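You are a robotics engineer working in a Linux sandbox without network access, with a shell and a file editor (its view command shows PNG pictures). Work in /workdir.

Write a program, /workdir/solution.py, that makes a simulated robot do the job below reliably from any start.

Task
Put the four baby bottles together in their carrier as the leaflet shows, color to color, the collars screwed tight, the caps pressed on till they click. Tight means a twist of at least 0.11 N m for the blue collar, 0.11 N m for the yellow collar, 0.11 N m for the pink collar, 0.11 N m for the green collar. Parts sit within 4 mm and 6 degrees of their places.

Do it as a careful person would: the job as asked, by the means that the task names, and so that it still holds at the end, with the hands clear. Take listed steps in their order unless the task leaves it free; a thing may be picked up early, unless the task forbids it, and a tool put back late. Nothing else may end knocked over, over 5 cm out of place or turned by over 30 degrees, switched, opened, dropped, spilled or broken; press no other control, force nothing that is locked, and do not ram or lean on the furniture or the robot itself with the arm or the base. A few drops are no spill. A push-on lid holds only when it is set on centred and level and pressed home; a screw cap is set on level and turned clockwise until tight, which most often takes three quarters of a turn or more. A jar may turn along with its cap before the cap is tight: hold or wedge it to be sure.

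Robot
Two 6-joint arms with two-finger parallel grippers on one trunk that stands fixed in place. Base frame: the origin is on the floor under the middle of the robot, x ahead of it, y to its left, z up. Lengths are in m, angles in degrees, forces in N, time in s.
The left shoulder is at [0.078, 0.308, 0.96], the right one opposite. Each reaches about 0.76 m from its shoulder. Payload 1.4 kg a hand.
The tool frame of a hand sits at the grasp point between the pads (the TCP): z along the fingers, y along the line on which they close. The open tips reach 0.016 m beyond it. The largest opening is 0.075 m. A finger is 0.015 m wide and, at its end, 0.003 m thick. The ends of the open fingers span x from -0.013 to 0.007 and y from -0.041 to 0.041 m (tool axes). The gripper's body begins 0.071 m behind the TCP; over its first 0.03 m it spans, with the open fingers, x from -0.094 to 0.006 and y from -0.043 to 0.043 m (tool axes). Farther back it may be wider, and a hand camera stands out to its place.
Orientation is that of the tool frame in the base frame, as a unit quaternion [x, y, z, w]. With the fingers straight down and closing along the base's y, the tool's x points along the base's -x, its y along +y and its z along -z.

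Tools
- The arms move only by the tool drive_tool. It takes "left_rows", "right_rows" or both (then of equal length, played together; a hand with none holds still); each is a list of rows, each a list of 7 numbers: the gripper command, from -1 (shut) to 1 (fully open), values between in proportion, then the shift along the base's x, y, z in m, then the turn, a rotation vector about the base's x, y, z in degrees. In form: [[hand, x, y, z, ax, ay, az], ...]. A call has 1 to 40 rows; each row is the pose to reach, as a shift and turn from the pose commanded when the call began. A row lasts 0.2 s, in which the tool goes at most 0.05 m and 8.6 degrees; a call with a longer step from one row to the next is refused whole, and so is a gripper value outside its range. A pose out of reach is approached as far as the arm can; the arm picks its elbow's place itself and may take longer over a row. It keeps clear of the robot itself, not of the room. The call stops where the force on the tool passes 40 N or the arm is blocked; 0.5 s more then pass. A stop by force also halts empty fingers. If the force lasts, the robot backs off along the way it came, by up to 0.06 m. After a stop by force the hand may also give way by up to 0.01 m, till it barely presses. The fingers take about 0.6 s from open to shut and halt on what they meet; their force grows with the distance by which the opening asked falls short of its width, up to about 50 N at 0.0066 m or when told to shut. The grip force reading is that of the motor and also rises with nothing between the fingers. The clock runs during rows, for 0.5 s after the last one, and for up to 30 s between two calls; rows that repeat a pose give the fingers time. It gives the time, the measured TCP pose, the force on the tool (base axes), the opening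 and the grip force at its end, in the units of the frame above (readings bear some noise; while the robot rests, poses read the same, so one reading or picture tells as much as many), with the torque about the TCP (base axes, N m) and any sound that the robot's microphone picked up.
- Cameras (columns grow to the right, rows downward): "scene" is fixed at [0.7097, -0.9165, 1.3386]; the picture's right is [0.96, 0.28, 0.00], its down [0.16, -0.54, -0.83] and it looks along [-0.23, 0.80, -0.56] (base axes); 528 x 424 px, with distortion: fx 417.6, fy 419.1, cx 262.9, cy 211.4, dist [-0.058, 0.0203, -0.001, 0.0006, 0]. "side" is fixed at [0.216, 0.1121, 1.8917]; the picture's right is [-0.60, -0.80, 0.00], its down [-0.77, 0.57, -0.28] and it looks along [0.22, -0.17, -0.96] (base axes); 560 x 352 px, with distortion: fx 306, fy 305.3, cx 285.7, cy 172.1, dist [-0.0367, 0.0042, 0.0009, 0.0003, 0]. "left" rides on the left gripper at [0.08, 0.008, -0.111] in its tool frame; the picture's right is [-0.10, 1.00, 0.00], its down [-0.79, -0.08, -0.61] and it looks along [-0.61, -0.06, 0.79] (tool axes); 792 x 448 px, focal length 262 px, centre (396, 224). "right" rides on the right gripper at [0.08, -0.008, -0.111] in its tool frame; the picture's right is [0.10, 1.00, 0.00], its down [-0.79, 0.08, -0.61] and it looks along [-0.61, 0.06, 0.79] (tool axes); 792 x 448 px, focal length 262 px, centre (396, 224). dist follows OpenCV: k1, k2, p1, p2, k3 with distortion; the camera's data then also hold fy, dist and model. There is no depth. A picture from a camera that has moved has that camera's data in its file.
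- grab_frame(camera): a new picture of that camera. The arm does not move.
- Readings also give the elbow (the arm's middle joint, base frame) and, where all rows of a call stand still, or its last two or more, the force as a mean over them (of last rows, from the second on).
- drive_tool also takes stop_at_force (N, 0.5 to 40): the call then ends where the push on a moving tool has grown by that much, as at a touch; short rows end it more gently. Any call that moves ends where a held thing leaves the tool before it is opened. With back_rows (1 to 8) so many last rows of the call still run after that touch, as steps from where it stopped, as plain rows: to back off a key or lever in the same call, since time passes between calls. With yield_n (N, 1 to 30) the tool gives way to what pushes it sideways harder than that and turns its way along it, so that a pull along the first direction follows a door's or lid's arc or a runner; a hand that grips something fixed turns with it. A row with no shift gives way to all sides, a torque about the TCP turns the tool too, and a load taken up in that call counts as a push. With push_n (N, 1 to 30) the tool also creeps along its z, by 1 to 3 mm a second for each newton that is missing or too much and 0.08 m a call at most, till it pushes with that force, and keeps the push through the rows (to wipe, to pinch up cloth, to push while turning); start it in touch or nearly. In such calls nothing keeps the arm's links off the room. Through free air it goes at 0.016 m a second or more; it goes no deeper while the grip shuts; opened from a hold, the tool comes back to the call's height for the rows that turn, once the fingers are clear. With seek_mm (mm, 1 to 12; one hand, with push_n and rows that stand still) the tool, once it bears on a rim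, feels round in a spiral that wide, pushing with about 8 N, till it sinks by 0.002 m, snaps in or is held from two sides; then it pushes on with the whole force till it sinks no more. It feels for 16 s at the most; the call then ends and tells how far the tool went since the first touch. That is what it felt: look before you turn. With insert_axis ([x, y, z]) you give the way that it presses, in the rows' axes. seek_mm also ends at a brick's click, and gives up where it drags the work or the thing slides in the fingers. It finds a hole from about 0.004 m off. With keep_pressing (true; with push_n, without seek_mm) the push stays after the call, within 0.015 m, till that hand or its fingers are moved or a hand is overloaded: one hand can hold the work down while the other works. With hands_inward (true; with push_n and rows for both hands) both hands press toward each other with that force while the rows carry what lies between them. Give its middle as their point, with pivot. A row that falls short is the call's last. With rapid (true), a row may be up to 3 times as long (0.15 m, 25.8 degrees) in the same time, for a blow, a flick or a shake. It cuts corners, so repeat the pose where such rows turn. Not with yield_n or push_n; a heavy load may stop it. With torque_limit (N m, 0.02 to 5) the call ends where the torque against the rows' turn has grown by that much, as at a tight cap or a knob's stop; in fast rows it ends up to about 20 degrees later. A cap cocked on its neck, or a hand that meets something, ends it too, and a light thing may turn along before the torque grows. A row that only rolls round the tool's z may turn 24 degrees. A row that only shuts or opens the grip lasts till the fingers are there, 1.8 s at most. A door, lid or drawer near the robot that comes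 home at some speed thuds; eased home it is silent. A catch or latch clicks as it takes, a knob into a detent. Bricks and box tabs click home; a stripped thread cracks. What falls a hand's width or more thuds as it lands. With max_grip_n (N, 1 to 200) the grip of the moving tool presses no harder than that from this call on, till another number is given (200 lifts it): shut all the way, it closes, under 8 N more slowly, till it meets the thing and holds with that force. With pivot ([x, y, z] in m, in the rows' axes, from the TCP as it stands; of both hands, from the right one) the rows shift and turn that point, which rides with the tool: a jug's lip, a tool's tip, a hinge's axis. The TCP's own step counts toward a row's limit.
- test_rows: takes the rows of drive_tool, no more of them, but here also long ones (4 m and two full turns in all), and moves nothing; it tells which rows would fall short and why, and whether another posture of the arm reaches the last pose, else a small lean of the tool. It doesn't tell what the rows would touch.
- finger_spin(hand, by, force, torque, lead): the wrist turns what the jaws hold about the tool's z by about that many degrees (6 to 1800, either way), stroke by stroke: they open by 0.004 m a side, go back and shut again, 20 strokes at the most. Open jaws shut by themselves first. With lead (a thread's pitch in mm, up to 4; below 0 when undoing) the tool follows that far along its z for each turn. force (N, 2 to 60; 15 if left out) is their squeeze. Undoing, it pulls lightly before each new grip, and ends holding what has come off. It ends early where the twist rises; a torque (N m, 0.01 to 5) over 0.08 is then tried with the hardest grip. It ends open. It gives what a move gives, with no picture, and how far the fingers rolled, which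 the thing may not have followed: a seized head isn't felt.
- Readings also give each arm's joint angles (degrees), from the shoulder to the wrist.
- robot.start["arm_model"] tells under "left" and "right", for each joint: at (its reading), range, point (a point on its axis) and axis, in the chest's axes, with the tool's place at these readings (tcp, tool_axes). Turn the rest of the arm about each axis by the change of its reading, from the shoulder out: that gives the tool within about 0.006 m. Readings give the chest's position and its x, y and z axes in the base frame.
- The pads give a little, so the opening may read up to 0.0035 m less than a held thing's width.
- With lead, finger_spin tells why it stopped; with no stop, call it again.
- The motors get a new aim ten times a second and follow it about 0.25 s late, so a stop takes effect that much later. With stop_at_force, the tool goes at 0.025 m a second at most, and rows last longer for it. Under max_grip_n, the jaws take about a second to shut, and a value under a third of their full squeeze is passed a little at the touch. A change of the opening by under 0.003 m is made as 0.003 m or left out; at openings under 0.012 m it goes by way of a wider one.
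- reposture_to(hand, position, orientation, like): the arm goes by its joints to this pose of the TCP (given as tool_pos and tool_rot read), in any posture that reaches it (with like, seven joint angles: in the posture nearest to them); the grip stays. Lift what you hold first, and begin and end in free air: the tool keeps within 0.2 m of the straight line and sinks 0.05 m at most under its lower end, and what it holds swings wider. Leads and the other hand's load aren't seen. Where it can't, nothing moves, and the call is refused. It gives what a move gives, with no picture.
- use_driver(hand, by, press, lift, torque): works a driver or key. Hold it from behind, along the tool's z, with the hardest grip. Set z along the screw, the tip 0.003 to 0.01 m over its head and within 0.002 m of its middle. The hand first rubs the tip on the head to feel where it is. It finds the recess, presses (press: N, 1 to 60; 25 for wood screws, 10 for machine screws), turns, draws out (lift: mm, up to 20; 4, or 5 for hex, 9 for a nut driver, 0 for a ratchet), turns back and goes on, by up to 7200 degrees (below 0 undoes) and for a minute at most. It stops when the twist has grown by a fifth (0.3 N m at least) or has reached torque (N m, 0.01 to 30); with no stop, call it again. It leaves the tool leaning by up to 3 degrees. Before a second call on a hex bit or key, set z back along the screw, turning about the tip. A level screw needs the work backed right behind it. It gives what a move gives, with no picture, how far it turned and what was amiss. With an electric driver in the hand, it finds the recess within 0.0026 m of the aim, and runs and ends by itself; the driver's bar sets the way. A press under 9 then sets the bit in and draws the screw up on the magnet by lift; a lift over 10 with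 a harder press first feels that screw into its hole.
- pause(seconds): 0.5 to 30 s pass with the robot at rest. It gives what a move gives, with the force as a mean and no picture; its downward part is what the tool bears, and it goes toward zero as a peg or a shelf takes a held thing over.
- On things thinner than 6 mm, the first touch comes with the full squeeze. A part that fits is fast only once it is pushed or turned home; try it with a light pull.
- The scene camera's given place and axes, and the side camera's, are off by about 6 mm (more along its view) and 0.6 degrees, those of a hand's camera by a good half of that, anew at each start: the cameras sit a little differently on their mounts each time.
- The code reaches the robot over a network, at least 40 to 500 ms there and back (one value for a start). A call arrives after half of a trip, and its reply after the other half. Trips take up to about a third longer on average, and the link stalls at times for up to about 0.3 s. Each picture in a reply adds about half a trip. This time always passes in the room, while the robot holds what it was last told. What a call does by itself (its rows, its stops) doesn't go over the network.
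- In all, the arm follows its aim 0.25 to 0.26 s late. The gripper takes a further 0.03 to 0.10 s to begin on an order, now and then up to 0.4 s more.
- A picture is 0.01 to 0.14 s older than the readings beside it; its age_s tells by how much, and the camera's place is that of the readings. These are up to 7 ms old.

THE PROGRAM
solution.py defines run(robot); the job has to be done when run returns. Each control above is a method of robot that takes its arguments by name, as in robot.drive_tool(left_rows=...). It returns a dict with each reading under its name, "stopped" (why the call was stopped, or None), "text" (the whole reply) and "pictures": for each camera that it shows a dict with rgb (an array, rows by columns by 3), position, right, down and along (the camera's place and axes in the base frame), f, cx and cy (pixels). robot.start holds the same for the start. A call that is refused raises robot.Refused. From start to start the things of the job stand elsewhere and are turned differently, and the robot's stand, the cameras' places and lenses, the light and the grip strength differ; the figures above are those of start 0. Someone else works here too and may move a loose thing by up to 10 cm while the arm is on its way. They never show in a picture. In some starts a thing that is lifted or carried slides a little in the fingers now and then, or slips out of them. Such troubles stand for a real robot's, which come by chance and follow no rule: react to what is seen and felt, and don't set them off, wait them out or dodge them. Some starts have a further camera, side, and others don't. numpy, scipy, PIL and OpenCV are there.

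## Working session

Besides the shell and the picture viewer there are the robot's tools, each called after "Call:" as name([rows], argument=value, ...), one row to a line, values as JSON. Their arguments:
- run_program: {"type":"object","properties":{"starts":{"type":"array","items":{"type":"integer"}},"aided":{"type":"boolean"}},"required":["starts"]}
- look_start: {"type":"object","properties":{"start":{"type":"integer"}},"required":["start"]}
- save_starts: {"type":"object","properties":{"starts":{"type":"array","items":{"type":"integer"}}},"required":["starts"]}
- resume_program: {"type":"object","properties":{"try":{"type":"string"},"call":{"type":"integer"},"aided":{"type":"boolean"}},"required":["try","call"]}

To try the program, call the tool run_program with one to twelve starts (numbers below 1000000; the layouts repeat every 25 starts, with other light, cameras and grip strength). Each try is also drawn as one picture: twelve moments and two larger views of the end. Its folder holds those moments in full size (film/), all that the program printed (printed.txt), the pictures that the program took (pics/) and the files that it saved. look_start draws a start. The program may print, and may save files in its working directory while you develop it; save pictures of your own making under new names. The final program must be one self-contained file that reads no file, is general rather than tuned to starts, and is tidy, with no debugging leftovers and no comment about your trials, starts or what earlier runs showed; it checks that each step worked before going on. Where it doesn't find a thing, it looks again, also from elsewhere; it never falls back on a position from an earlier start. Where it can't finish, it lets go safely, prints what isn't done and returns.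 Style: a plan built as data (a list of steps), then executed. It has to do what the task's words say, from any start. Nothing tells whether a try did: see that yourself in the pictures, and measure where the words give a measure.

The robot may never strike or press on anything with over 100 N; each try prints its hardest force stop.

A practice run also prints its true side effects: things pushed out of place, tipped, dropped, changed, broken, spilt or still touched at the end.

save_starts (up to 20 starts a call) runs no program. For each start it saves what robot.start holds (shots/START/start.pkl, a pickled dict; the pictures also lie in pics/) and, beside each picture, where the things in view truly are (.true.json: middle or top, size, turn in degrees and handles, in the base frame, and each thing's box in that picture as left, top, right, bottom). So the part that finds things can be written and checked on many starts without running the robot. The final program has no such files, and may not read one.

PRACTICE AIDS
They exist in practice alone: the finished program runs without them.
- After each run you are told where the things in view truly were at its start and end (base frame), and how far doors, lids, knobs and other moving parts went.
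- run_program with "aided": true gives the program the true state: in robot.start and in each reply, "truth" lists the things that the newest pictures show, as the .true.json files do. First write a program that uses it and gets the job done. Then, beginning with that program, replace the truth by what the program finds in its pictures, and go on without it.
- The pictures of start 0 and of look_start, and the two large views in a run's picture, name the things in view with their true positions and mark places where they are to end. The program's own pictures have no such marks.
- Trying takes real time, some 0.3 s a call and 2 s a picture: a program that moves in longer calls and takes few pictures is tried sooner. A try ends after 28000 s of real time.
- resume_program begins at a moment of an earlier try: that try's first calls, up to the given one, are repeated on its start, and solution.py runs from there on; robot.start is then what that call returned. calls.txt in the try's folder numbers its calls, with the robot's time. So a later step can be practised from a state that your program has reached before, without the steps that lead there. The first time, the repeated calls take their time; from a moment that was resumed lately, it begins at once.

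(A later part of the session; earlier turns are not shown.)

```bash
cd /workdir; cat src/a_base.py src/b_arm.py
```

```text
"""Assemble four baby bottles in their carrier with two arms and their hand cameras."""

from collections import Counter
from contextlib import suppress
from dataclasses import dataclass, field, replace
from functools import cache
from itertools import combinations, groupby, islice, product
from operator import attrgetter, itemgetter

import cv2
import numpy as np
from scipy.cluster.hierarchy import DisjointSet
from scipy.linalg import block_diag
from scipy.ndimage import gaussian_filter
from scipy.spatial import ConvexHull, KDTree
from scipy.spatial.transform import Rotation

cv2.setNumThreads(1)

MM = 0.001
DEG = np.pi / 180
UP = np.array([0.0, 0.0, 1.0])


class Failed(Exception):
    """A step did not work, and things may not be where they were."""


class Hindered(Failed):
    """A step cannot be done as planned; nothing was disturbed."""


class Cramped(Hindered):
    """No plan for a step leaves as much room as was asked for."""


# ---------------------------------------------------------------- poses (4 x 4, batched)

def unit(v):
    v = np.asarray(v, float)
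    return v / np.maximum(np.linalg.norm(v, axis=-1, keepdims=True), 1e-12)


def shift(x=0.0, y=0.0, z=0.0):
    x, y, z = np.broadcast_arrays(x, y, z)
    pose = np.tile(np.eye(4), x.shape + (1, 1))
    pose[..., 0, 3], pose[..., 1, 3], pose[..., 2, 3] = x, y, z
    return pose


def turn(axis, angle):
    """Rotation about the coordinate axis 0, 1 or 2."""
    angle = np.asarray(angle, float)
    pose = np.tile(np.eye(4), angle.shape + (1, 1))
    i, j = (axis + 1) % 3, (axis + 2) % 3
    pose[..., i, i] = pose[..., j, j] = np.cos(angle)
    pose[..., j, i] = np.sin(angle)
    pose[..., i, j] = -np.sin(angle)
    return pose


def pose_of(position, rotvec=(0.0, 0.0, 0.0)):
    pose = np.eye(4)
    pose[:3, :3] = Rotation.from_rotvec(rotvec).as_matrix()
    pose[:3, 3] = position
    return pose


def invert(pose):
    out = np.array(pose)
    out[..., :3, :3] = np.swapaxes(pose[..., :3, :3], -1, -2)
    out[..., :3, 3] = -np.einsum("...ij,...j->...i", out[..., :3, :3], pose[..., :3, 3])
    return out


def apply(pose, points):
    return points @ np.swapaxes(pose[..., :3, :3], -1, -2) + (
        pose[:3, 3] if pose.ndim == 2 else pose[..., None, :3, 3])


def rotvec_of(matrix):
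    return Rotation.from_matrix(matrix[..., :3, :3]).as_rotvec()


def rigid(pose):
    """The pose, rid of the rounding errors that products of poses gather."""
    return pose_of(pose[:3, 3], rotvec_of(pose))


def nudged(pose, move=(0.0, 0.0, 0.0), rotvec=(0.0, 0.0, 0.0)):
    """The pose shifted, and turned about its own origin, in base axes."""
    out = pose.copy()
    out[:3, :3] = Rotation.from_rotvec(rotvec).as_matrix() @ pose[:3, :3]
    out[:3, 3] += move
    return out


def angle_between(a, b):
    return float(np.arccos(np.clip(unit(a) @ unit(b), -1, 1)))


def skew(v):
    return np.cross(np.eye(3), v[..., None, :])


def tool_pose(position, yaw, pitch=0.0, roll=0.0):
    """Fingers down, then leaning by pitch toward the heading yaw, then rolled (degrees)."""
    return shift(*position) @ turn(2, yaw * DEG) @ turn(1, np.pi - pitch * DEG) @ turn(2, roll * DEG)


# ---------------------------------------------------------------- arm kinematics

JOINT_AXES = (2, 1, 1, 1, 0, 2)
LINKS = np.array([[0.02, 0, 0], [0, 0, 0.264], [-0.06, 0, 0.245], [0, 0, 0.074], [0, 0, 0],
                  [0.044, 0, 0.1663]])
JOINT_LOW = np.array([-148, -88, 2, -88, -88, -118]) * DEG
JOINT_HIGH = np.array([148, 118, 175, 88, 88, 118]) * DEG
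LEAST_BEND = 20 * DEG
JOINT_STIFFNESS = np.array([80, 80, 80, 10, 10, 10])
LINK_MASS = (0.0, 1.2, 1.0, 0.45, 0.35, 0.7)
JOINT_FLEX = np.array([0, 0.053, 0.118, 0.278, 0.68, 0.1]) * DEG
JOINT_PLAY = np.array([0, 0.195, 0, 0.062, 0.025, 0.054]) * DEG
JOINT_LASH = np.array([0.116, 0.047, 0.066, 0.056, 0.05, 0.03]) * DEG


def chain(root, q):
    """Frames of the six joints and of the tool, shape (..., 7, 4, 4)."""
    pose, frames = root, []
    for j, axis in enumerate(JOINT_AXES):
        pose = pose @ turn(axis, q[..., j])
        frames.append(pose)
        pose = pose @ shift(*LINKS[j])
    return np.stack(frames + [pose], axis=-3)


def forward(root, q):
    return chain(root, q)[..., 6, :, :]


def joint_lines(root, q):
    """Points and directions of the joint axes."""
    frames = chain(root, q)
    axes = np.stack([frames[..., j, :3, axis] for j, axis in enumerate(JOINT_AXES)], axis=-2)
    return frames[..., :6, :3, 3], axes


def inverse(root, pose):
    """Joint angles for tool poses, and how far they stay inside their ranges (< 0: no solution)."""
    pose = invert(root) @ pose
    wrist = pose[..., :3, 3] - pose[..., :3, :3] @ LINKS[5]
    q0 = np.arctan2(wrist[..., 1], wrist[..., 0])
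    rest = turn(2, -q0) @ pose
    pitch = (np.arctan2(rest[..., 0, 2], rest[..., 2, 2]) + np.pi / 4) % (2 * np.pi) - np.pi / 4
    out = np.hypot(wrist[..., 0], wrist[..., 1]) - LINKS[0, 0] - LINKS[3, 2] * np.sin(pitch)
    up = wrist[..., 2] - LINKS[3, 2] * np.cos(pitch)
    upper, lower = np.linalg.norm(LINKS[1]), np.linalg.norm(LINKS[2])
    cosine = (out ** 2 + up ** 2 - upper ** 2 - lower ** 2) / (2 * upper * lower)
    bend = np.arccos(np.clip(cosine, -1, 1))
    q1 = np.arctan2(out, up) - np.arctan2(lower * np.sin(bend), upper + lower * np.cos(bend))
    q2 = bend + np.arctan2(-LINKS[2, 0], LINKS[2, 2])
    q = np.stack([q0, q1, q2, pitch - q1 - q2, np.arcsin(np.clip(-rest[..., 1, 2], -1, 1)),
                  np.arctan2(rest[..., 1, 0], rest[..., 1, 1])], axis=-1)
    room = np.minimum(q - JOINT_LOW, JOINT_HIGH - q).min(-1)
    return q, np.minimum(room, (bend - LEAST_BEND) / 2.5 + np.minimum(1 - cosine, 0))


def gravity_sag(root, q):
    """How far the joints give under the arm's own weight, unseen by the motors."""
    frames = chain(root, q)
    points, axes = joint_lines(root, q)
    middles = (frames[..., :6, :3, 3] + frames[..., 1:, :3, 3]) / 2
    torque = np.zeros(q.shape)
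    for link, mass in enumerate(LINK_MASS):
        moment = np.cross(middles[..., link:link + 1, :] - points, -9.81 * mass * UP)
        torque += (moment * axes).sum(-1) * (np.arange(6) <= link)
    return JOINT_FLEX * torque + JOINT_PLAY * np.tanh(torque / 0.03)


# ---------------------------------------------------------------- one arm with its camera

FULL_OPEN = 0.075
CAMERA_PLACE = np.array([0.08045, 0.0079, -0.11075])
FOOT_LEAN = -0.83 * DEG
FRICTION_LAG = np.array([0.28, 0.65, 0.6, 0.38, 0.36, 0.38]) * DEG


@dataclass
class View:
    """A hand camera's picture, with the joint angles (less their offsets) and the camera's pose."""
    arm: "Arm"
    rgb: np.ndarray
    focal: float
    centre: np.ndarray
    angles: np.ndarray
    opening: float
    pose: np.ndarray = None
    cache: dict = field(default_factory=dict)

    def project(self, points):
        local = apply(invert(self.pose), points)
        return local[..., :2] / np.maximum(local[..., 2:], 1e-3) * self.focal + self.centre

    def rays(self, pixels):
        flat = (pixels - self.centre) / self.focal
        return unit(np.concatenate([flat, np.ones_like(flat[..., :1])], -1) @ self.pose[:3, :3].T)

    @property
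    def eye(self):
        return self.pose[:3, 3]

    @property
    def tool(self):
        return self.pose @ invert(self.arm.mount)


def grip_for(opening):
    return 2 * opening / FULL_OPEN - 1


def camera_pose(picture):
    axes = np.array([picture["right"], picture["down"], picture["along"]]).T
    return pose_of(picture["position"], rotvec_of(axes))


class Arm:
    """Moves an arm through true joint angles, making up for offsets, sag and friction."""

    def __init__(self, robot, name):
        self.robot, self.name = robot, name
        self.side = 1 if name == "left" else -1
        model = robot.start["arm_model"][name]
        chest = np.round(robot.start["chest position"], 3)
        self.nominal_root = pose_of(chest + [*model["point"][0][:2], model["point"][1][2]])
        self.middle = np.array([0.42, 0.3 * self.side, 0.85])
        reading = inverse(self.nominal_root, tool_pose(self.middle, 0))[0]
        self.middle_angles = reading + gravity_sag(self.nominal_root, reading)
        self.grip, self.heard, self.shunned = 1.0, "", []
        self.load = self.hold = self.width = None
        self.note(robot.start)
        self.command = self.reading.copy()
        tool = pose_of(robot.start[name + "_tool_pos"], rotvec_of(np.array(model["tool_axes"]).T))
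        camera = camera_pose(robot.start["pictures"][name])
        self.nominal_mount = invert(tool) @ camera
        self.nominal_mount[:3, 3] = CAMERA_PLACE * [1, self.side, 1]
        self.camera_slip = (tool @ self.nominal_mount)[:3, 3] - camera[:3, 3]
        self.set_errors(np.zeros(18))
        self.lag = np.stack([np.zeros(6), FRICTION_LAG], 1)
        self.lag_spread = np.tile(np.diag([0.3 * DEG, 0.12 * DEG]) ** 2, (6, 1, 1))

    def set_errors(self, errors):
        """Joint offsets, shift and turn of the camera, shift and turn of the arm's foot.

        In the middle of the workspace the tool's position reads right but for the foot's shift."""
        self.offset = errors[:6].copy()
        self.mount = self.nominal_mount @ pose_of(errors[6:9], errors[9:12])
        root = nudged(self.nominal_root, rotvec=errors[15:] + [0, FOOT_LEAN, 0])
        miss = self.middle - forward(root, self.middle_angles + self.offset)[:3, 3]
        self.root = nudged(root, miss + errors[12:15])

    def note(self, reply):
        """Take over the readings of a reply."""
        angles = np.delete(reply[self.name + "_joint angles"], 2) - np.array([0, 0, 0, 0, 90, 0])
        coarse = angles * DEG * [-self.side, 1, 1, 1, -self.side, -self.side]
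        pose = forward(self.nominal_root, coarse)
        pose[:3, 3] = reply[self.name + "_tool_pos"]
        fine = inverse(self.nominal_root, pose)[0]
        self.reading = fine if np.abs(fine - coarse).max() < 0.3 * DEG else coarse
        self.opening = reply[self.name + "_gripper_width"]
        self.force = np.array(reply[self.name + "_ft_force"])
        self.moment = np.array(reply[self.name + "_moment"])
        self.reply = reply

    @property
    def q(self):
        """The true joint angles."""
        return (self.reading + self.offset + gravity_sag(self.root, self.reading)
                - JOINT_LASH * self.friction_state())

    @property
    def pose(self):
        return forward(self.root, self.q)

    @property
    def clicked(self):
        return "snap" in self.heard or "click" in self.heard

    @property
    def parked(self):
        return self.solve(tool_pose((0.25, 0.42 * self.side, 0.98), 15 * self.side))[0]

    def solve(self, pose):
        """True joint angles for tool poses, and the room that they and their readings leave."""
        q, room = inverse(self.root, pose)
        reading = q - self.offset
        limits = np.minimum(reading - JOINT_LOW, JOINT_HIGH - reading).min(-1) - 1.5 * DEG
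        return q, np.min([room, limits, inverse(self.nominal_root, pose)[1]], 0)

    def camera_at(self, angles):
        return forward(self.root, angles + self.offset) @ self.mount

    def look(self):
        picture = self.robot.grab_frame(camera=self.name)["pictures"][self.name]
        tool = nudged(camera_pose(picture), self.camera_slip) @ invert(self.nominal_mount)
        reading = inverse(self.nominal_root, tool)[0]
        if np.abs(reading - self.reading).max() < 3 * DEG:
            self.reading = reading
        centre = np.array([picture["cx"], picture["cy"]]) - 0.5
        return View(self, np.asarray(picture["rgb"]), picture["f"], centre, self.q - self.offset,
                    self.opening, self.pose @ self.mount)

    def send(self, commands, grips=None, **options):
        """Play commanded joint angles as rows."""
        grips = np.broadcast_to(self.grip if grips is None else grips, len(commands))
        commands = np.clip(commands, JOINT_LOW + 0.8 * DEG, JOINT_HIGH - 0.8 * DEG)
        poses = forward(self.nominal_root, commands)
        first = 0
        while first < len(poses):
            base = forward(self.nominal_root, self.command)
            part = poses[first:first + 40]
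            turns = rotvec_of(part @ invert(base))
            wide = np.flatnonzero(np.linalg.norm(turns, axis=1) > 165 * DEG)
            count = wide[0] if len(wide) else len(part)
            rows = np.c_[grips[first:first + count], part[:count, :3, 3] - base[:3, 3],
                         turns[:count] / DEG]
            try:
                self.note(self.robot.drive_tool(**{self.name + "_rows": rows.tolist()}, **options))
            except self.robot.Refused as refusal:
                raise Hindered(f"a move was refused: {refusal}") from refusal
            first += count
            self.command, self.grip = np.array(commands[first - 1]), float(rows[-1, 0])
            self.heard += self.reply.get("heard") or ""
            if self.reply["stopped"] or "out of reach" in self.reply["text"]:
                self.command = self.reading.copy()
                self.lag_spread[:, 0, 0] += (0.5 * DEG) ** 2
                raise Failed(self.reply["stopped"]) if self.reply["stopped"] else Hindered("a move fell short")

    def open_to(self, opening):
        """Take the strain off the arm and set the fingers."""
        eased = self.reading + self.lag[:, 0]
        rows = self.spaced([eased, eased])
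        self.send(rows + [eased], [self.grip] * len(rows) + [grip_for(opening)])

    def shut(self, force):
        self.send([self.command] * 3, -1, max_grip_n=force)

    def friction_state(self):
        """Where each command lies in its joint's dead band, from -1 to 1."""
        return np.clip((self.command - self.reading - self.lag[:, 0]) / self.lag[:, 1], -1, 1)

    def paced(self, path, speed):
        """Sample a joint path row by row, easing in and out."""
        path = np.asarray(path)
        fine = np.concatenate([np.linspace(a, b, 12, endpoint=False)
                               for a, b in zip(path[:-1], path[1:])] + [path[-1:]])
        poses = forward(self.root, fine)
        metres = np.linalg.norm(np.diff(poses[:, :3, 3], axis=0), axis=1)
        radians = np.linalg.norm(rotvec_of(poses[1:] @ invert(poses[:-1])), axis=1)
        joints = np.abs(np.diff(fine, axis=0)).max(1)
        rows = np.max([metres / 0.04, radians / (6.8 * DEG), joints / (11 * DEG)], 0) / speed
        ways = unit(np.diff(fine, axis=0))
        bends = np.linalg.norm(np.diff(ways, axis=0), axis=1) * np.minimum(12 * np.minimum(rows[1:], rows[:-1]), 1)
        rows += 0.6 * min(speed, 1) * (np.r_[bends, 0] + np.r_[0, bends])
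        along = np.r_[0, np.cumsum(rows + 1e-9)]
        count = int(np.ceil(along[-1] + 1.0))
        weights = np.minimum(1, 0.4 * np.minimum(np.arange(count) + 1.5, count - np.arange(count)))
        while along[-1] > weights.sum():
            weights = np.insert(weights, len(weights) // 2, 1.0)
        marks = np.cumsum(weights) / weights.sum() * along[-1]
        return np.stack([np.interp(marks, along, fine[:, j]) for j in range(6)], 1)

    def follow(self, path, speed=1.0, opening=None, learn=True):
        """Go through true joint angles; each command leads its joint by the friction's lag."""
        wanted = self.paced([self.q, *path], speed)
        wanted = wanted - self.offset - gravity_sag(self.root, wanted)
        state, commands = self.friction_state(), []
        before = self.reading - JOINT_LASH * state
        run = np.zeros(6)
        for angles in wanted:
            step = angles - before
            state = np.clip(state + step / (0.08 * DEG), -1, 1)
            run = np.where(run * step >= 0, run + step, step)
            commands.append(angles + self.lag[:, 0] + (self.lag[:, 1] + JOINT_LASH) * state)
            before = angles
        rows = self.spaced(commands + commands[-1:])
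        late = np.arange(len(rows)) >= min(3, len(rows) - 4)
        self.send(rows, np.where(late, self.grip if opening is None else grip_for(opening), self.grip))
        if learn:
            self.learn_lag(np.where(np.abs(run) > 0.4 * DEG, state, 0), np.abs(wanted[-1] - wanted[0]).max())

    def bear(self, poses, forces):
        """Go through poses in contact, one a row, pushing with forces (base axes) through the soft joints."""
        q = self.solve(poses)[0]
        points, axes = joint_lines(self.root, q)
        torques = (np.cross(axes, poses[:, None, :3, 3] - points) * np.reshape(forces, (-1, 1, 3))).sum(-1)
        state, leads = np.zeros(6), []
        for step in np.diff(q, axis=0, prepend=q[:1]):
            state = np.clip(state + step / (0.08 * DEG), -1, 1)
            leads.append(self.lag[:, 0] + self.lag[:, 1] * state)
        self.send(self.spaced(q - self.offset - gravity_sag(self.root, q) + leads
                              + torques * (1 / JOINT_STIFFNESS + JOINT_FLEX)))

    def spaced(self, commands):
        """Split steps that are too long for one row."""
        out, before = [], self.command
        for command in commands:
            a, b = forward(self.root, np.array([before, command]))
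            parts = max(np.linalg.norm(b[:3, 3] - a[:3, 3]) / 0.049,
                        np.linalg.norm(rotvec_of(b @ invert(a))) / (8.4 * DEG))
            parts = 1 if parts <= 1 else int(np.ceil(parts * 1.2))
            out += list(np.linspace(before, command, parts + 1)[1:])
            before = command
        return out

    def learn_lag(self, direction, travel):
        """Kalman update of each joint's bias and friction from where it came to rest."""
        seen = self.command - self.reading
        for j in range(6):
            self.lag_spread[j] += np.diag([0.12 * DEG, 0.04 * DEG]) ** 2 * min(2, 0.15 + 3 * travel)
            h = np.array([1.0, direction[j]])
            miss = seen[j] - self.lag[j] @ h
            if abs(direction[j]) == 1 and abs(miss) < 2.5 * DEG:
                gain = self.lag_spread[j] @ h / (h @ self.lag_spread[j] @ h + (0.06 * DEG) ** 2)
                self.lag[j] += gain * miss
                self.lag_spread[j] -= np.outer(gain, h @ self.lag_spread[j])
        self.lag[:, 1] = np.clip(self.lag[:, 1], 0.4 * FRICTION_LAG, 2.2 * FRICTION_LAG)

    def line(self, goal, start=None):
        """Joint path of a straight move of the tool."""
        start = self.pose if start is None else start
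        move, spin = goal[:3, 3] - start[:3, 3], rotvec_of(goal @ invert(start))
        count = int(max(np.linalg.norm(move) / 0.015, np.linalg.norm(spin) / (5 * DEG))) + 1
        poses = np.array([nudged(start, move * t, spin * t) for t in np.arange(1, count + 1) / count])
        path, room = self.solve(poses)
        if room[-1] < 0 or room.min() < -1.5 * DEG:
            raise Hindered("a straight move leaves the arm's reach")
        return list(path)

    def slide(self, goal, speed=0.5, **options):
        self.follow(self.line(goal), speed, **options)

    def settle(self, goal, tolerance=0.7 * MM, tries=4, onward=None):
        """Come to rest on a pose: joints that are off take a short run-up to break their friction."""
        target = self.solve(goal)[0]
        points, axes = joint_lines(self.root, target)
        levers = np.linalg.norm(np.cross(axes, goal[:3, 3] - points), axis=1) + 0.03
        heading = np.zeros(6) if onward is None else self.solve(onward)[0] - target
        for _ in range(tries):
            miss = target - self.q
            error = (goal[:3, 3] - self.pose[:3, 3]) * [1, 1, 0.5]
            if np.linalg.norm(error) < tolerance and np.abs(miss).max() < 0.6 * DEG:
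                break
            off = np.abs(miss) * levers > 0.35 * tolerance
            way = np.sign(np.where(np.abs(heading) > 0.3 * DEG, heading, miss))
            run_up = np.where(off & (miss * way < 0.6 * DEG), target - way * 0.6 * DEG, self.q)
            final = np.where(off, target, self.q)
            self.rows_through([run_up, (run_up + 3 * final) / 4, final], np.where(off, way, 0))
        return goal[:3, 3] - self.pose[:3, 3]

    def rows_through(self, path, way):
        """One row for each set of angles; the joints with a way end moving that way."""
        wanted = np.array(path) - self.offset - gravity_sag(self.root, np.array(path))
        first = np.where(np.abs(wanted[0] - self.reading) > 0.02 * DEG,
                         np.sign(wanted[0] - self.reading), way)
        commands = [np.where(way == 0, self.command, angles + self.lag[:, 0] + self.lag[:, 1] * lead)
                    for angles, lead in zip(wanted, [first] + [way] * len(path))]
        self.send(self.spaced(commands[:1] + commands + commands[-1:]))
        self.learn_lag(way, 0.0)
```

```bash
cd /workdir; cat src/g_plan.py src/h_moves.py
```

```text
# ---------------------------------------------------------------- room to move

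def finger_points():
    levels = np.array([16.5, 11, 5, -1, -7, -13, -21, -29, -38, -45, -52, -61])
    backs = np.interp(levels, (-52, -38, -12, 16.5), (-88, -54, -30, -5.5))
    thick = np.interp(levels, (-52, -38, -12, 16.5), (24, 19, 8, 2.5))
    return MM * np.array([(x, y, z) for z, back, t in zip(levels, backs, thick) for y in (0, t)
                          for x in np.linspace(back, 6.3, int((6.3 - back) / (9 if z > -15 else 16)) + 2)])


FINGER_POINTS = finger_points()
FINGER_CORNERS = MM * np.array([(-5.5, 2.5, 16.5), (6.3, 2.5, 16.5), (-88, 24, -52), (6.3, 24, -52)])
# Balls that cover the arm, as x, y, z and radius (mm) in the frames of chain().
BALLS = {
    6: [(x, y, -75, 15) for x in (-81, -62, -44, -25, -7) for y in (-31, -10, 10, 31)]
    + [(-44, 0, z, 32) for z in range(-105, -190, -20)] + [(-75, 0, -102, 26), (86, 0, -121, 22)]
    + [(x, 0, -123, 12) for x in range(-5, 70, 16)],
    4: [(-45, 0, 0, 36), (-72, 0, 0, 36)],
    3: [(0, 0, 0, 42), (-50, 0, 20, 32)],
    2: [(-60, 0, z, 36) for z in range(50, 230, 35)] + [(0, 0, 0, 48)],
    1: [(0, 0, z, 42) for z in range(80, 240, 40)],
}
PLATFORM = np.array([0.155, 0.45, 0.865])
AMPLE = 0.03


def arm_balls(root, q, opening, finger=FINGER_POINTS):
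    """Centres and radii of balls that cover an arm; the fingers' points come first."""
    frames = chain(root, q)
    finger = finger + [0, opening / 2, 0]
    groups = [(6, np.c_[np.r_[finger, finger * [1, -1, 1]], np.zeros(2 * len(finger))])]
    groups += [(link, np.array(balls) * MM) for link, balls in BALLS.items()]
    return (np.concatenate([apply(frames[..., link, :, :], balls[:, :3]) for link, balls in groups], -2),
            np.concatenate([balls[:, 3] for _, balls in groups]))


def body_room(arm, other, q, opening):
    """How far an arm keeps from where it would halt short of the platform, itself or the parked other arm."""
    points, radii = arm_balls(arm.nominal_root, q - arm.offset, opening, FINGER_CORNERS)
    hand, upper_arm = np.s_[:-len(BALLS[2] + BALLS[1])], np.s_[:-len(BALLS[1])]
    gaps = np.linalg.norm(np.maximum(np.abs(points) - PLATFORM, 0), axis=2) - radii
    room = gaps[:, upper_arm].min(1) - 0.022
    frames = chain(arm.nominal_root, q - arm.offset)
    for link, low, high, reserve in ((0, -0.1, -0.02, 0.062), (1, 0, LINKS[1, 2], 0.045)):
        local = apply(invert(frames[:, link]), points[:, hand])
        local[..., 2] -= local[..., 2].clip(low, high)
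        room = np.minimum(room, (np.linalg.norm(local, axis=2) - radii[hand]).min(1) - reserve)
    centres, sizes = arm_balls(other.nominal_root, other.parked - other.offset, FULL_OPEN, FINGER_CORNERS)
    close = np.linalg.norm(frames[:, 6, None, :3, 3] - centres, axis=2).min(1) < 0.3
    gaps = np.linalg.norm(points[close, :, None] - centres, axis=3) - radii[:, None] - sizes
    room[close] = np.minimum(room[close], gaps.min((1, 2), initial=1) - 0.038)
    return room


class Scene:
    """What stands in the workplace, and how much room it leaves."""

    def __init__(self, arms, table):
        self.arms, self.table, self.things = arms, table, []
        self.clutter = KDTree(np.zeros((1, 3)))

    def other(self, arm):
        return self.arms[arm is self.arms[0]]

    def standing(self, *besides):
        """The things whose places are known and that no hand holds."""
        besides += tuple(arm.load for arm in self.arms)
        return [thing for thing in self.things if thing.pose is not None and thing not in besides]

    def distances(self, points, things, base=()):
        """From points to the nearest of the things, and to the ground: table, boards and the things of base."""
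        flat = points.reshape(-1, 3)
        apart, ground = np.full(len(flat), 1.0), flat[:, 2] - self.table
        low, high = flat.min(0), flat.max(0)
        for thing in things:
            extent = apply(thing.pose, thing.shape.surface(thing.shape.reach / 2)[0])
            first, last = extent.min(0) - 0.07, extent.max(0) + 0.07
            if (first < high).all() and (last > low).all():
                near = np.flatnonzero((flat[:, 0] > first[0]) & (flat[:, 0] < last[0]) & (flat[:, 1] > first[1])
                                      & (flat[:, 1] < last[1]) & (flat[:, 2] < last[2]))
                out = ground if thing.kind == "board" or thing in base else apart
                out[near] = np.minimum(out[near], thing.shape.distance(apply(invert(thing.pose), flat[near])))
        return apart.reshape(points.shape[:-1]), ground.reshape(points.shape[:-1])

    def clearance(self, arm, q, opening, part=None, base=()):
        """How near an arm comes to anything but its part, and how near its fingers come to the ground."""
        points, radii = arm_balls(arm.root, q, opening)
        apart, ground = self.distances(points, self.standing(part), base)
        fingers = 2 * len(FINGER_POINTS)
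        apart[:, fingers:] = np.minimum(apart[:, fingers:], ground[:, fingers:])
        coarse = np.r_[0:fingers:9, fingers:len(radii)]
        clutter = self.clutter.query(points[:, coarse], distance_upper_bound=0.1)[0] - radii[coarse] - 0.02
        body = body_room(arm, self.other(arm), q, opening)
        return np.min([(apart - radii).min(1), clutter.min(1), body], 0).clip(max=AMPLE), ground[:, :fingers].min(1)

    def load_clearance(self, thing, poses, base=()):
        """How near a carried thing comes to other things, and to the ground."""
        points = apply(poses, thing.shape.surface(min(thing.shape.reach / 4, 0.016))[0])
        apart, ground = self.distances(points, self.standing(thing), base)
        return apart.min(1), ground.min(1)

    def travel_room(self, arm, q, opening):
        """The room that an arm and its load have on the way."""
        room = np.minimum(*self.clearance(arm, q, opening))
        if arm.load:
            room = np.minimum(room, np.minimum(*self.load_clearance(arm.load, forward(arm.root, q) @ arm.hold)))
        return room

    def passable(self, arm, opening, start, end, margin, ends):
        """Whether the straight way through the joints keeps a margin, which narrows to the room at its two ends."""
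        tips = forward(arm.root, np.array([start, end]))[:, :3, 3]
        length = np.linalg.norm(tips[1] - tips[0]) + 0.15 * np.abs(end - start).max()
        share = np.linspace(0, 1, int(length / 0.012) + 3)
        needed = np.minimum(margin, np.minimum(ends[0] + 0.1 * length * share, ends[1] + 0.1 * length * (1 - share)))
        q = start + share[:, None] * (end - start)
        return all((self.travel_room(arm, q[part], opening) >= needed[part]).all() for part in (np.s_[1::4], np.s_[:]))

    def waypoints(self, arm, start, goal, count):
        """Random joint angles between and around two sets: higher, to the side, and leaning outward."""
        random = np.random.default_rng(count)
        q = start + random.choice([0, 0, 0.2, 0.5, 0.8, 1, 1], (count, 1)) * (goal - start)
        q[:, 4:] *= random.choice([1, 1, 0.5, 0], (count, 2))
        poses, size = forward(arm.root, q), random.uniform(0.15, 1, (count, 1))
        across = unit(np.cross(poses[:, :3, 3] - arm.root[:3, 3], UP))
        poses[:, :3, :3] = (Rotation.from_rotvec(across * size * random.uniform(-0.3, 0.9, (count, 1))).as_matrix()
                            @ poses[:, :3, :3])
        poses[:, :3, 3] += size * random.uniform([-0.13, -0.13, -0.02], [0.13, 0.13, 0.2], (count, 3))
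        q, room = arm.solve(poses)
        return q[room > 0]

    def route(self, arm, goal, opening):
        """Joint angles by way of which an arm gets to the goal's: two trees grow till they share a waypoint."""
        def length(a, b):
            return np.linalg.norm((a - b) * [1, 1.3, 1, 0.6, 0.5, 0.3], axis=-1)

        for margin, count in ((0.018, 200), (0.014, 600), (0.007, 900)):
            nodes = np.array([arm.q, goal])
            rooms = self.travel_room(arm, nodes, opening) - 3 * MM
            passable = cache(lambda i, j: self.passable(arm, opening, nodes[i], nodes[j], margin, rooms[[i, j]]))
            if passable(0, 1):
                return [goal]
            more = self.waypoints(arm, *nodes, count)
            more = more[self.travel_room(arm, more, opening) > margin + 2 * MM]
            nodes = np.r_[nodes, more[np.argsort(length(more, nodes[0]) + length(more, goal))]]
            rooms, trees = np.r_[rooms, np.ones(len(more))], [{0: [0]}, {1: [1]}]
            for new in range(2, len(nodes)):
                for root, tree in enumerate(trees):
                    near = [root] + sorted(tree, key=lambda old: length(nodes[old], nodes[new]))[:2]
                    for old in islice((old for old in near if passable(old, new)), 1):
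                        tree[new] = tree[old] + [new]
                if all(new in tree for tree in trees):
                    rest, path = trees[0][new][1:-1] + trees[1][new][::-1], [0]
                    while rest:
                        far = max(k for k in range(len(rest)) if k == 0 or passable(path[-1], rest[k]))
                        path, rest = path + [rest[far]], rest[far + 1:]
                    return list(nodes[path[1:]])
        raise Hindered(f"the {arm.name} arm finds no clear way")


# ---------------------------------------------------------------- grasps

# Where the fingers take each kind: its width there, the lowest and the highest reach of the tips (mm), a cost.
ZONES = {"bottle": ((52.8, 66, 84, 0), (52.8, 44, 60, 0.1), (52.8, 12, 30, 1.5), (37, 105, 117, 0.6)),
         "tube": ((19.6, 103.3, 113, 0), (36.2, 94, 106, 0.8), (7.6, 45, 62, 2.5)),
         "nipple": ((27.4, 4.5, 17, 0), (10.6, 30, 41, 1.5)),
         "collar": ((48.8, 2.5, 16, 0),),
         "cap": ((46, 16, 40, 0),),
         "well": ((63.4, 5, 26, 0),)}
SPINS = turn(2, np.arange(0, 360, 10) * DEG)
GAPS = (0.008, 0.0045)
HAND_BALLS = np.array(BALLS[6]) * MM


@dataclass
class Grasp:
    """The tool's pose in the axes of the thing that it holds, the thing's width there, and a cost."""
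    pose: np.ndarray
    width: float
    cost: float = 0.0


def leaning(lean, height):
    """The tool astride a round thing's axis, leaning from it (degrees), with the tips' middle at a height."""
    return shift(8 * MM * np.sin(lean * DEG), 0, height) @ turn(1, np.pi - lean * DEG) @ shift(-0.4 * MM, 0, -16.5 * MM)


@cache
def grasps_of(kind):
    """The grasps at which the hand touches a thing with its pads alone."""
    shape, grasps = SHAPES[kind], []
    if kind == "carrier":
        fingers = np.concatenate([(FINGER_POINTS + [0, FULL_OPEN / 2, 0]) * [1, side, 1] for side in (-1, 1)])
        grasps = [Grasp(shift(*place) @ spin @ grasp.pose, grasp.width, grasp.cost + 12 * abs(place[0]))
                  for place, spin, grasp in product(shape.places, SPINS, grasps_of("well")) if grasp.pose[2, 2] < -0.75]
        return [grasp for grasp in grasps if shape.distance(apply(grasp.pose, fingers)).min() > 3.5 * MM]
    for (width, low, high, cost), lean in product(ZONES[kind], np.r_[-172.5:181:7.5]):
        corner = 5.9 * abs(np.sin(lean * DEG))
        pose = leaning(lean, (low + corner if abs(lean) <= 90 else high - corner) * MM)
        pad = np.stack(np.meshgrid(np.arange(-54, 7, 1.5), width / 2, np.arange(-38, 17, 1.5)), -1).reshape(-1, 3)
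        pad = pad[pad[:, 0] > np.interp(pad[:, 2], (-38, -12, 16.5), (-54, -30, -5.5))] * MM
        if (shape.distance(apply(pose, pad)).min() > -0.6 * MM
                and (shape.distance(apply(pose, HAND_BALLS[:, :3])) - HAND_BALLS[:, 3]).min() > 5 * MM):
            grasps.append(Grasp(pose, width * MM, cost + 0.5 * (min(abs(lean), 90) / 45) ** 2 + 0.3 * (lean < 0)))
    return grasps


def spun(kind, pose):
    """The poses that are the same to a thing: a round part may be turned about its axis."""
    if kind not in PARTS:
        return pose[None]
    return pose @ turn(2, np.arctan2(-pose[2, 1], -pose[2, 0]) * (abs(pose[2, 2]) < 0.9999)) @ SPINS


@dataclass
class Spot:
    """Where a thing lies or is to go: a pose on a base (or in the room), and how deep it sits there."""
    offset: np.ndarray
    base: list = ()
    depth: float = 0.03

    @property
    def pose(self):
        return self.base[0].pose @ self.offset if self.base else self.offset


@dataclass
class Stop:
    """A pose at which the fingers shut or open, and the straight lane between it and free air."""
    pose: np.ndarray
    opening: float
    cost: float
    lane: np.ndarray = None

    @property
    def hover(self):
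        return nudged(self.pose, self.lane)


@dataclass
class Move:
    """How an arm takes a thing, and what it costs to bring it to a spot."""
    arm: Arm
    thing: Thing
    grasp: Grasp
    stop: Stop
    cost: float


def joint_spare(margin):
    """The room to ask of the joints where the hand is asked to keep a margin."""
    return max(margin, 0) / MM * 0.8 * DEG


def reach_costs(scene, arm, poses, margin):
    """Joint angles for tool poses and how awkward they are; endless if out of reach or in the table."""
    q, room = arm.solve(poses)
    lowest = (poses[..., 2, :3] @ HAND_BALLS[:, :3].T - HAND_BALLS[:, 3]).min(-1) + poses[..., 2, 3]
    cost = (2 * (1 - np.minimum(room / (10 * DEG), 1)) ** 2 + 6 * poses[..., 2, 1] ** 2
            + 0.15 * (q[..., 4] ** 2 + 0.4 * q[..., 5] ** 2))
    for hover in arm.shunned:
        cost += 1.5 * ((np.abs(poses - hover)[..., :3, :3].max((-2, -1)) < 0.25)
                       & (np.linalg.norm((poses - hover)[..., :2, 3], axis=-1) < 0.025))
    fit = (room > joint_spare(margin)) & (np.abs(poses[..., 2, 1]) < 0.55) & (poses[..., 2, 2] < 0.1)
    return q, np.where(fit & (lowest > scene.table), cost, np.inf)


def reach_table(scene, kind, pose, margin):
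    """For each arm and grasp, the least that it costs to hold a thing at a pose."""
    tools = spun(kind, pose) @ np.array([grasp.pose for grasp in grasps_of(kind)])[:, None]
    return np.array([reach_costs(scene, arm, tools, margin)[1].min(1) for arm in scene.arms])


def stops_at(scene, arm, thing, spot, grasp, margin):
    """The ways to hold a thing at a spot with one grasp, cheapest first; their lanes are not yet tried."""
    poses = spun(thing.kind, spot.pose) @ grasp.pose
    q, costs = reach_costs(scene, arm, poses, margin)
    fit, stops = np.isfinite(costs), []
    for k, gap in enumerate(GAPS):
        if fit.any():
            opening = min(grasp.width + 2 * gap, FULL_OPEN)
            clear, ground = scene.clearance(arm, q[fit], opening, thing, spot.base)
            cost = costs[fit] + 3 * (1 - np.minimum(clear / 0.014, 1)) ** 2 + 0.6 * k
            good = (clear > margin) & (ground > min(margin, 1.2 * MM))
            stops += [Stop(tool, opening, value) for tool, value in zip(poses[fit][good], cost[good])]
            fit[fit] = (clear < 0.011) & (clear > margin - 4 * MM) | (ground < 1.2 * MM) & (ground > -2 * MM)
    return sorted(stops, key=attrgetter("cost"))


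def with_lane(scene, arm, thing, spot, stops, margin):
    """The first of the stops with a lane that is clear for the open hand and for the thing, or None."""
    steps, pose = np.arange(0, 0.19, 0.008), spot.pose
    for stop in stops[:6]:
        inward = unit((arm.root[:3, 3] - stop.pose[:3, 3]) * [1, 1, 0])
        for way in [pose[:3, 2]] if spot.base else [UP, unit(UP + 0.35 * inward), unit(UP - stop.pose[:3, 2])]:
            moves = shift(*np.outer(way, steps))
            q, room = arm.solve(moves @ stop.pose)
            clear, ground = scene.clearance(arm, q, stop.opening, thing, spot.base)
            load, below = scene.load_clearance(thing, moves @ pose, spot.base)
            good = (room > joint_spare(margin)) & (clear > margin)
            good &= load > np.clip(load[0], -3 * MM, 3 * MM) + min(margin, 0) - 1.2 * MM
            points, radii = arm_balls(arm.root, q, stop.opening)
            own = (thing.shape.distance(apply(invert(pose), points)) - radii).min(1)
            free = np.min([clear, ground, load, below, own], 0)
            ends = np.flatnonzero(np.logical_and.accumulate(good) & (steps >= spot.depth) & (free > 0.008))
            if len(ends):
                return replace(stop, lane=way * steps[ends[np.argmax(np.minimum(free[ends], 0.02) - 0.1 * steps[ends])]])
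    return None


def stop_at(scene, arm, thing, spot, grasp, margin):
    return with_lane(scene, arm, thing, spot, stops_at(scene, arm, thing, spot, grasp, margin), margin)


def cheapest_move(scene, things, goal, margin):
    """The cheapest way to bring one of some like things to a spot with a single grasp, or None."""
    kind = things[0].kind
    grasps = grasps_of(kind)
    ends = reach_table(scene, kind, goal.pose, margin)
    bounds = np.array([reach_table(scene, kind, thing.pose, margin) for thing in things]) + ends
    bounds += [grasp.cost for grasp in grasps]
    best, limit, evaluated = None, np.inf, 0
    for t, a, g in zip(*np.unravel_index(np.argsort(bounds, axis=None), bounds.shape)):
        evaluated += best is not None
        if bounds[t, a, g] >= limit - 0.15 or evaluated > 60:
            break
        thing, arm, grasp = things[t], scene.arms[a], grasps[g]
        start = scene.spot_of(thing)
        picks = stops_at(scene, arm, thing, start, grasp, margin)
        if picks and grasp.cost + picks[0].cost + ends[a, g] < limit:
            places = stops_at(scene, arm, thing, goal, grasp, margin)
            if places and grasp.cost + picks[0].cost + places[0].cost < limit:
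                pick = with_lane(scene, arm, thing, start, picks, margin)
                place = pick and with_lane(scene, arm, thing, goal, places, margin)
                if place and grasp.cost + pick.cost + place.cost < limit:
                    limit = grasp.cost + pick.cost + place.cost
                    best = Move(arm, thing, grasp, pick, limit)
    return best


# ---------------------------------------------------------------- places to put things down

LYING = {"bottle": 90, "tube": 81.9, "nipple": 108.6, "collar": 90, "cap": 93.4}


def reaches(scene, points):
    """How far points lie from the nearer and from the farther shoulder, seen from above."""
    return np.sort([np.linalg.norm(points[..., :2] - arm.root[:2, 3], axis=-1) for arm in scene.arms], axis=0)


def resting_spots(scene, thing, leaning_too=False):
    """Spots with room around them at which a part can stand or lie, or else topple, each with a cost."""
    if thing.kind == "carrier":
        return carrier_spots(scene, thing)
    parts, edges = scene.floor_room(thing)
    near, far = reaches(scene, scene.floor)
    around = np.arange(12) * 30 * DEG
    tilts = [(LYING[thing.kind], around, thing.shape.reach, 0.5)]
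    tilts += [(0, [0], thing.shape.radius, 0)] * (thing.kind != "tube")
    tilts += [(tilt, around, thing.shape.reach, cost) for tilt, cost in ((55, 5), (25, 8), (125, 8))] * leaning_too
    spots = []
    for tilt, headings, radius, extra in tilts:
        cost = (extra + 2 * np.maximum(1 - (parts - radius) / 0.05, 0) ** 2 + 20 * (near - 0.37) ** 2
                + 15 * np.maximum(far - 0.48, 0) ** 2 + 0.5 * np.maximum(1 - (edges - radius) / 0.03, 0) ** 2)
        cost[(parts < radius + 0.01) | (edges < radius + 0.004)] = np.inf
        for _ in range(10):
            cell = np.unravel_index(cost.argmin(), cost.shape)
            if np.isfinite(cost[cell]):
                poses = shift(*scene.floor[cell]) @ turn(2, headings) @ turn(1, tilt * DEG) @ shift(*-thing.shape.middle)
                spots += [(cost[cell], Spot(nudged(pose, -scene.height_of(thing, pose) * UP))) for pose in poses]
                cost[np.linalg.norm(scene.floor - scene.floor[cell], axis=2) < 0.07] = np.inf
    return sorted(spots, key=itemgetter(0))


def carrier_costs(scene, carrier, poses):
    """How awkward the work is with the carrier at these poses."""
    wells = apply(poses, carrier.shape.places)
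    near, far = reaches(scene, wells)
    parts = scene.on_floor(scene.floor_room(carrier)[0], wells)
    return (600 * np.maximum(near - 0.41, 0) ** 2 + 300 * np.maximum(0.28 - near, 0) ** 2
            + 30 * np.maximum(far - 0.48, 0) ** 2 + np.maximum(1 - (parts - 0.045) / 0.06, 0) ** 2).sum(-1)


def carrier_spots(scene, carrier):
    """Free spots on the table for the carrier, each with a cost."""
    x, y, spin = np.meshgrid(np.arange(0.26, 0.6, 0.008), np.arange(-0.25, 0.25, 0.008), np.arange(-120, 121, 6) * DEG)
    poses = (shift(x, y, scene.table) @ turn(2, spin + np.arctan2(*carrier.pose[1::-1, 0]))).reshape(-1, 4, 4)
    costs = 0.2 * np.abs(spin).ravel() + np.linalg.norm(poses[:, :2, 3] - carrier.pose[:2, 3], axis=1)
    room = np.minimum(*scene.floor_room(carrier, boards=True))
    for point in np.r_[carrier.shape.places, carrier.shape.rim[::3]]:
        free = scene.on_floor(room, apply(poses, point[None])[:, 0]) > 0.011
        poses, costs = poses[free], costs[free]
    costs += carrier_costs(scene, carrier, poses)
    spots = []
    while len(spots) < 16 and np.isfinite(costs).any():
        best = costs.argmin()
        spots.append((costs[best], Spot(poses[best])))
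        costs[np.linalg.norm(poses[:, :2, 3] - poses[best, :2, 3], axis=1)
              + 0.12 * np.linalg.norm(poses[:, :2, 0] - poses[best, :2, 0], axis=1) < 0.035] = np.inf
    return spots


def shunts(scene, thing, goal, margin):
    """Moves of a part to resting spots, with what it will then cost to reach the goal; likeliest first."""
    grasps = np.array([grasp.cost for grasp in grasps_of(thing.kind)])
    first, last = (reach_table(scene, thing.kind, pose, margin) + grasps for pose in (thing.pose, goal.pose))
    options = []
    for cost, spot in resting_spots(scene, thing):
        between = reach_table(scene, thing.kind, spot.pose, margin)
        options.append((cost + (first + between).min() + min((between + last).min(), 20), spot))
    for bound, spot in sorted(options, key=itemgetter(0))[:40]:
        move = cheapest_move(scene, [thing], spot, margin) if np.isfinite(bound) else None
        if move:
            before, thing.pose = thing.pose, spot.pose
            onward = cheapest_move(scene, [thing], goal, margin)
            thing.pose = before
            yield move, spot, onward.cost if onward else np.inf
```

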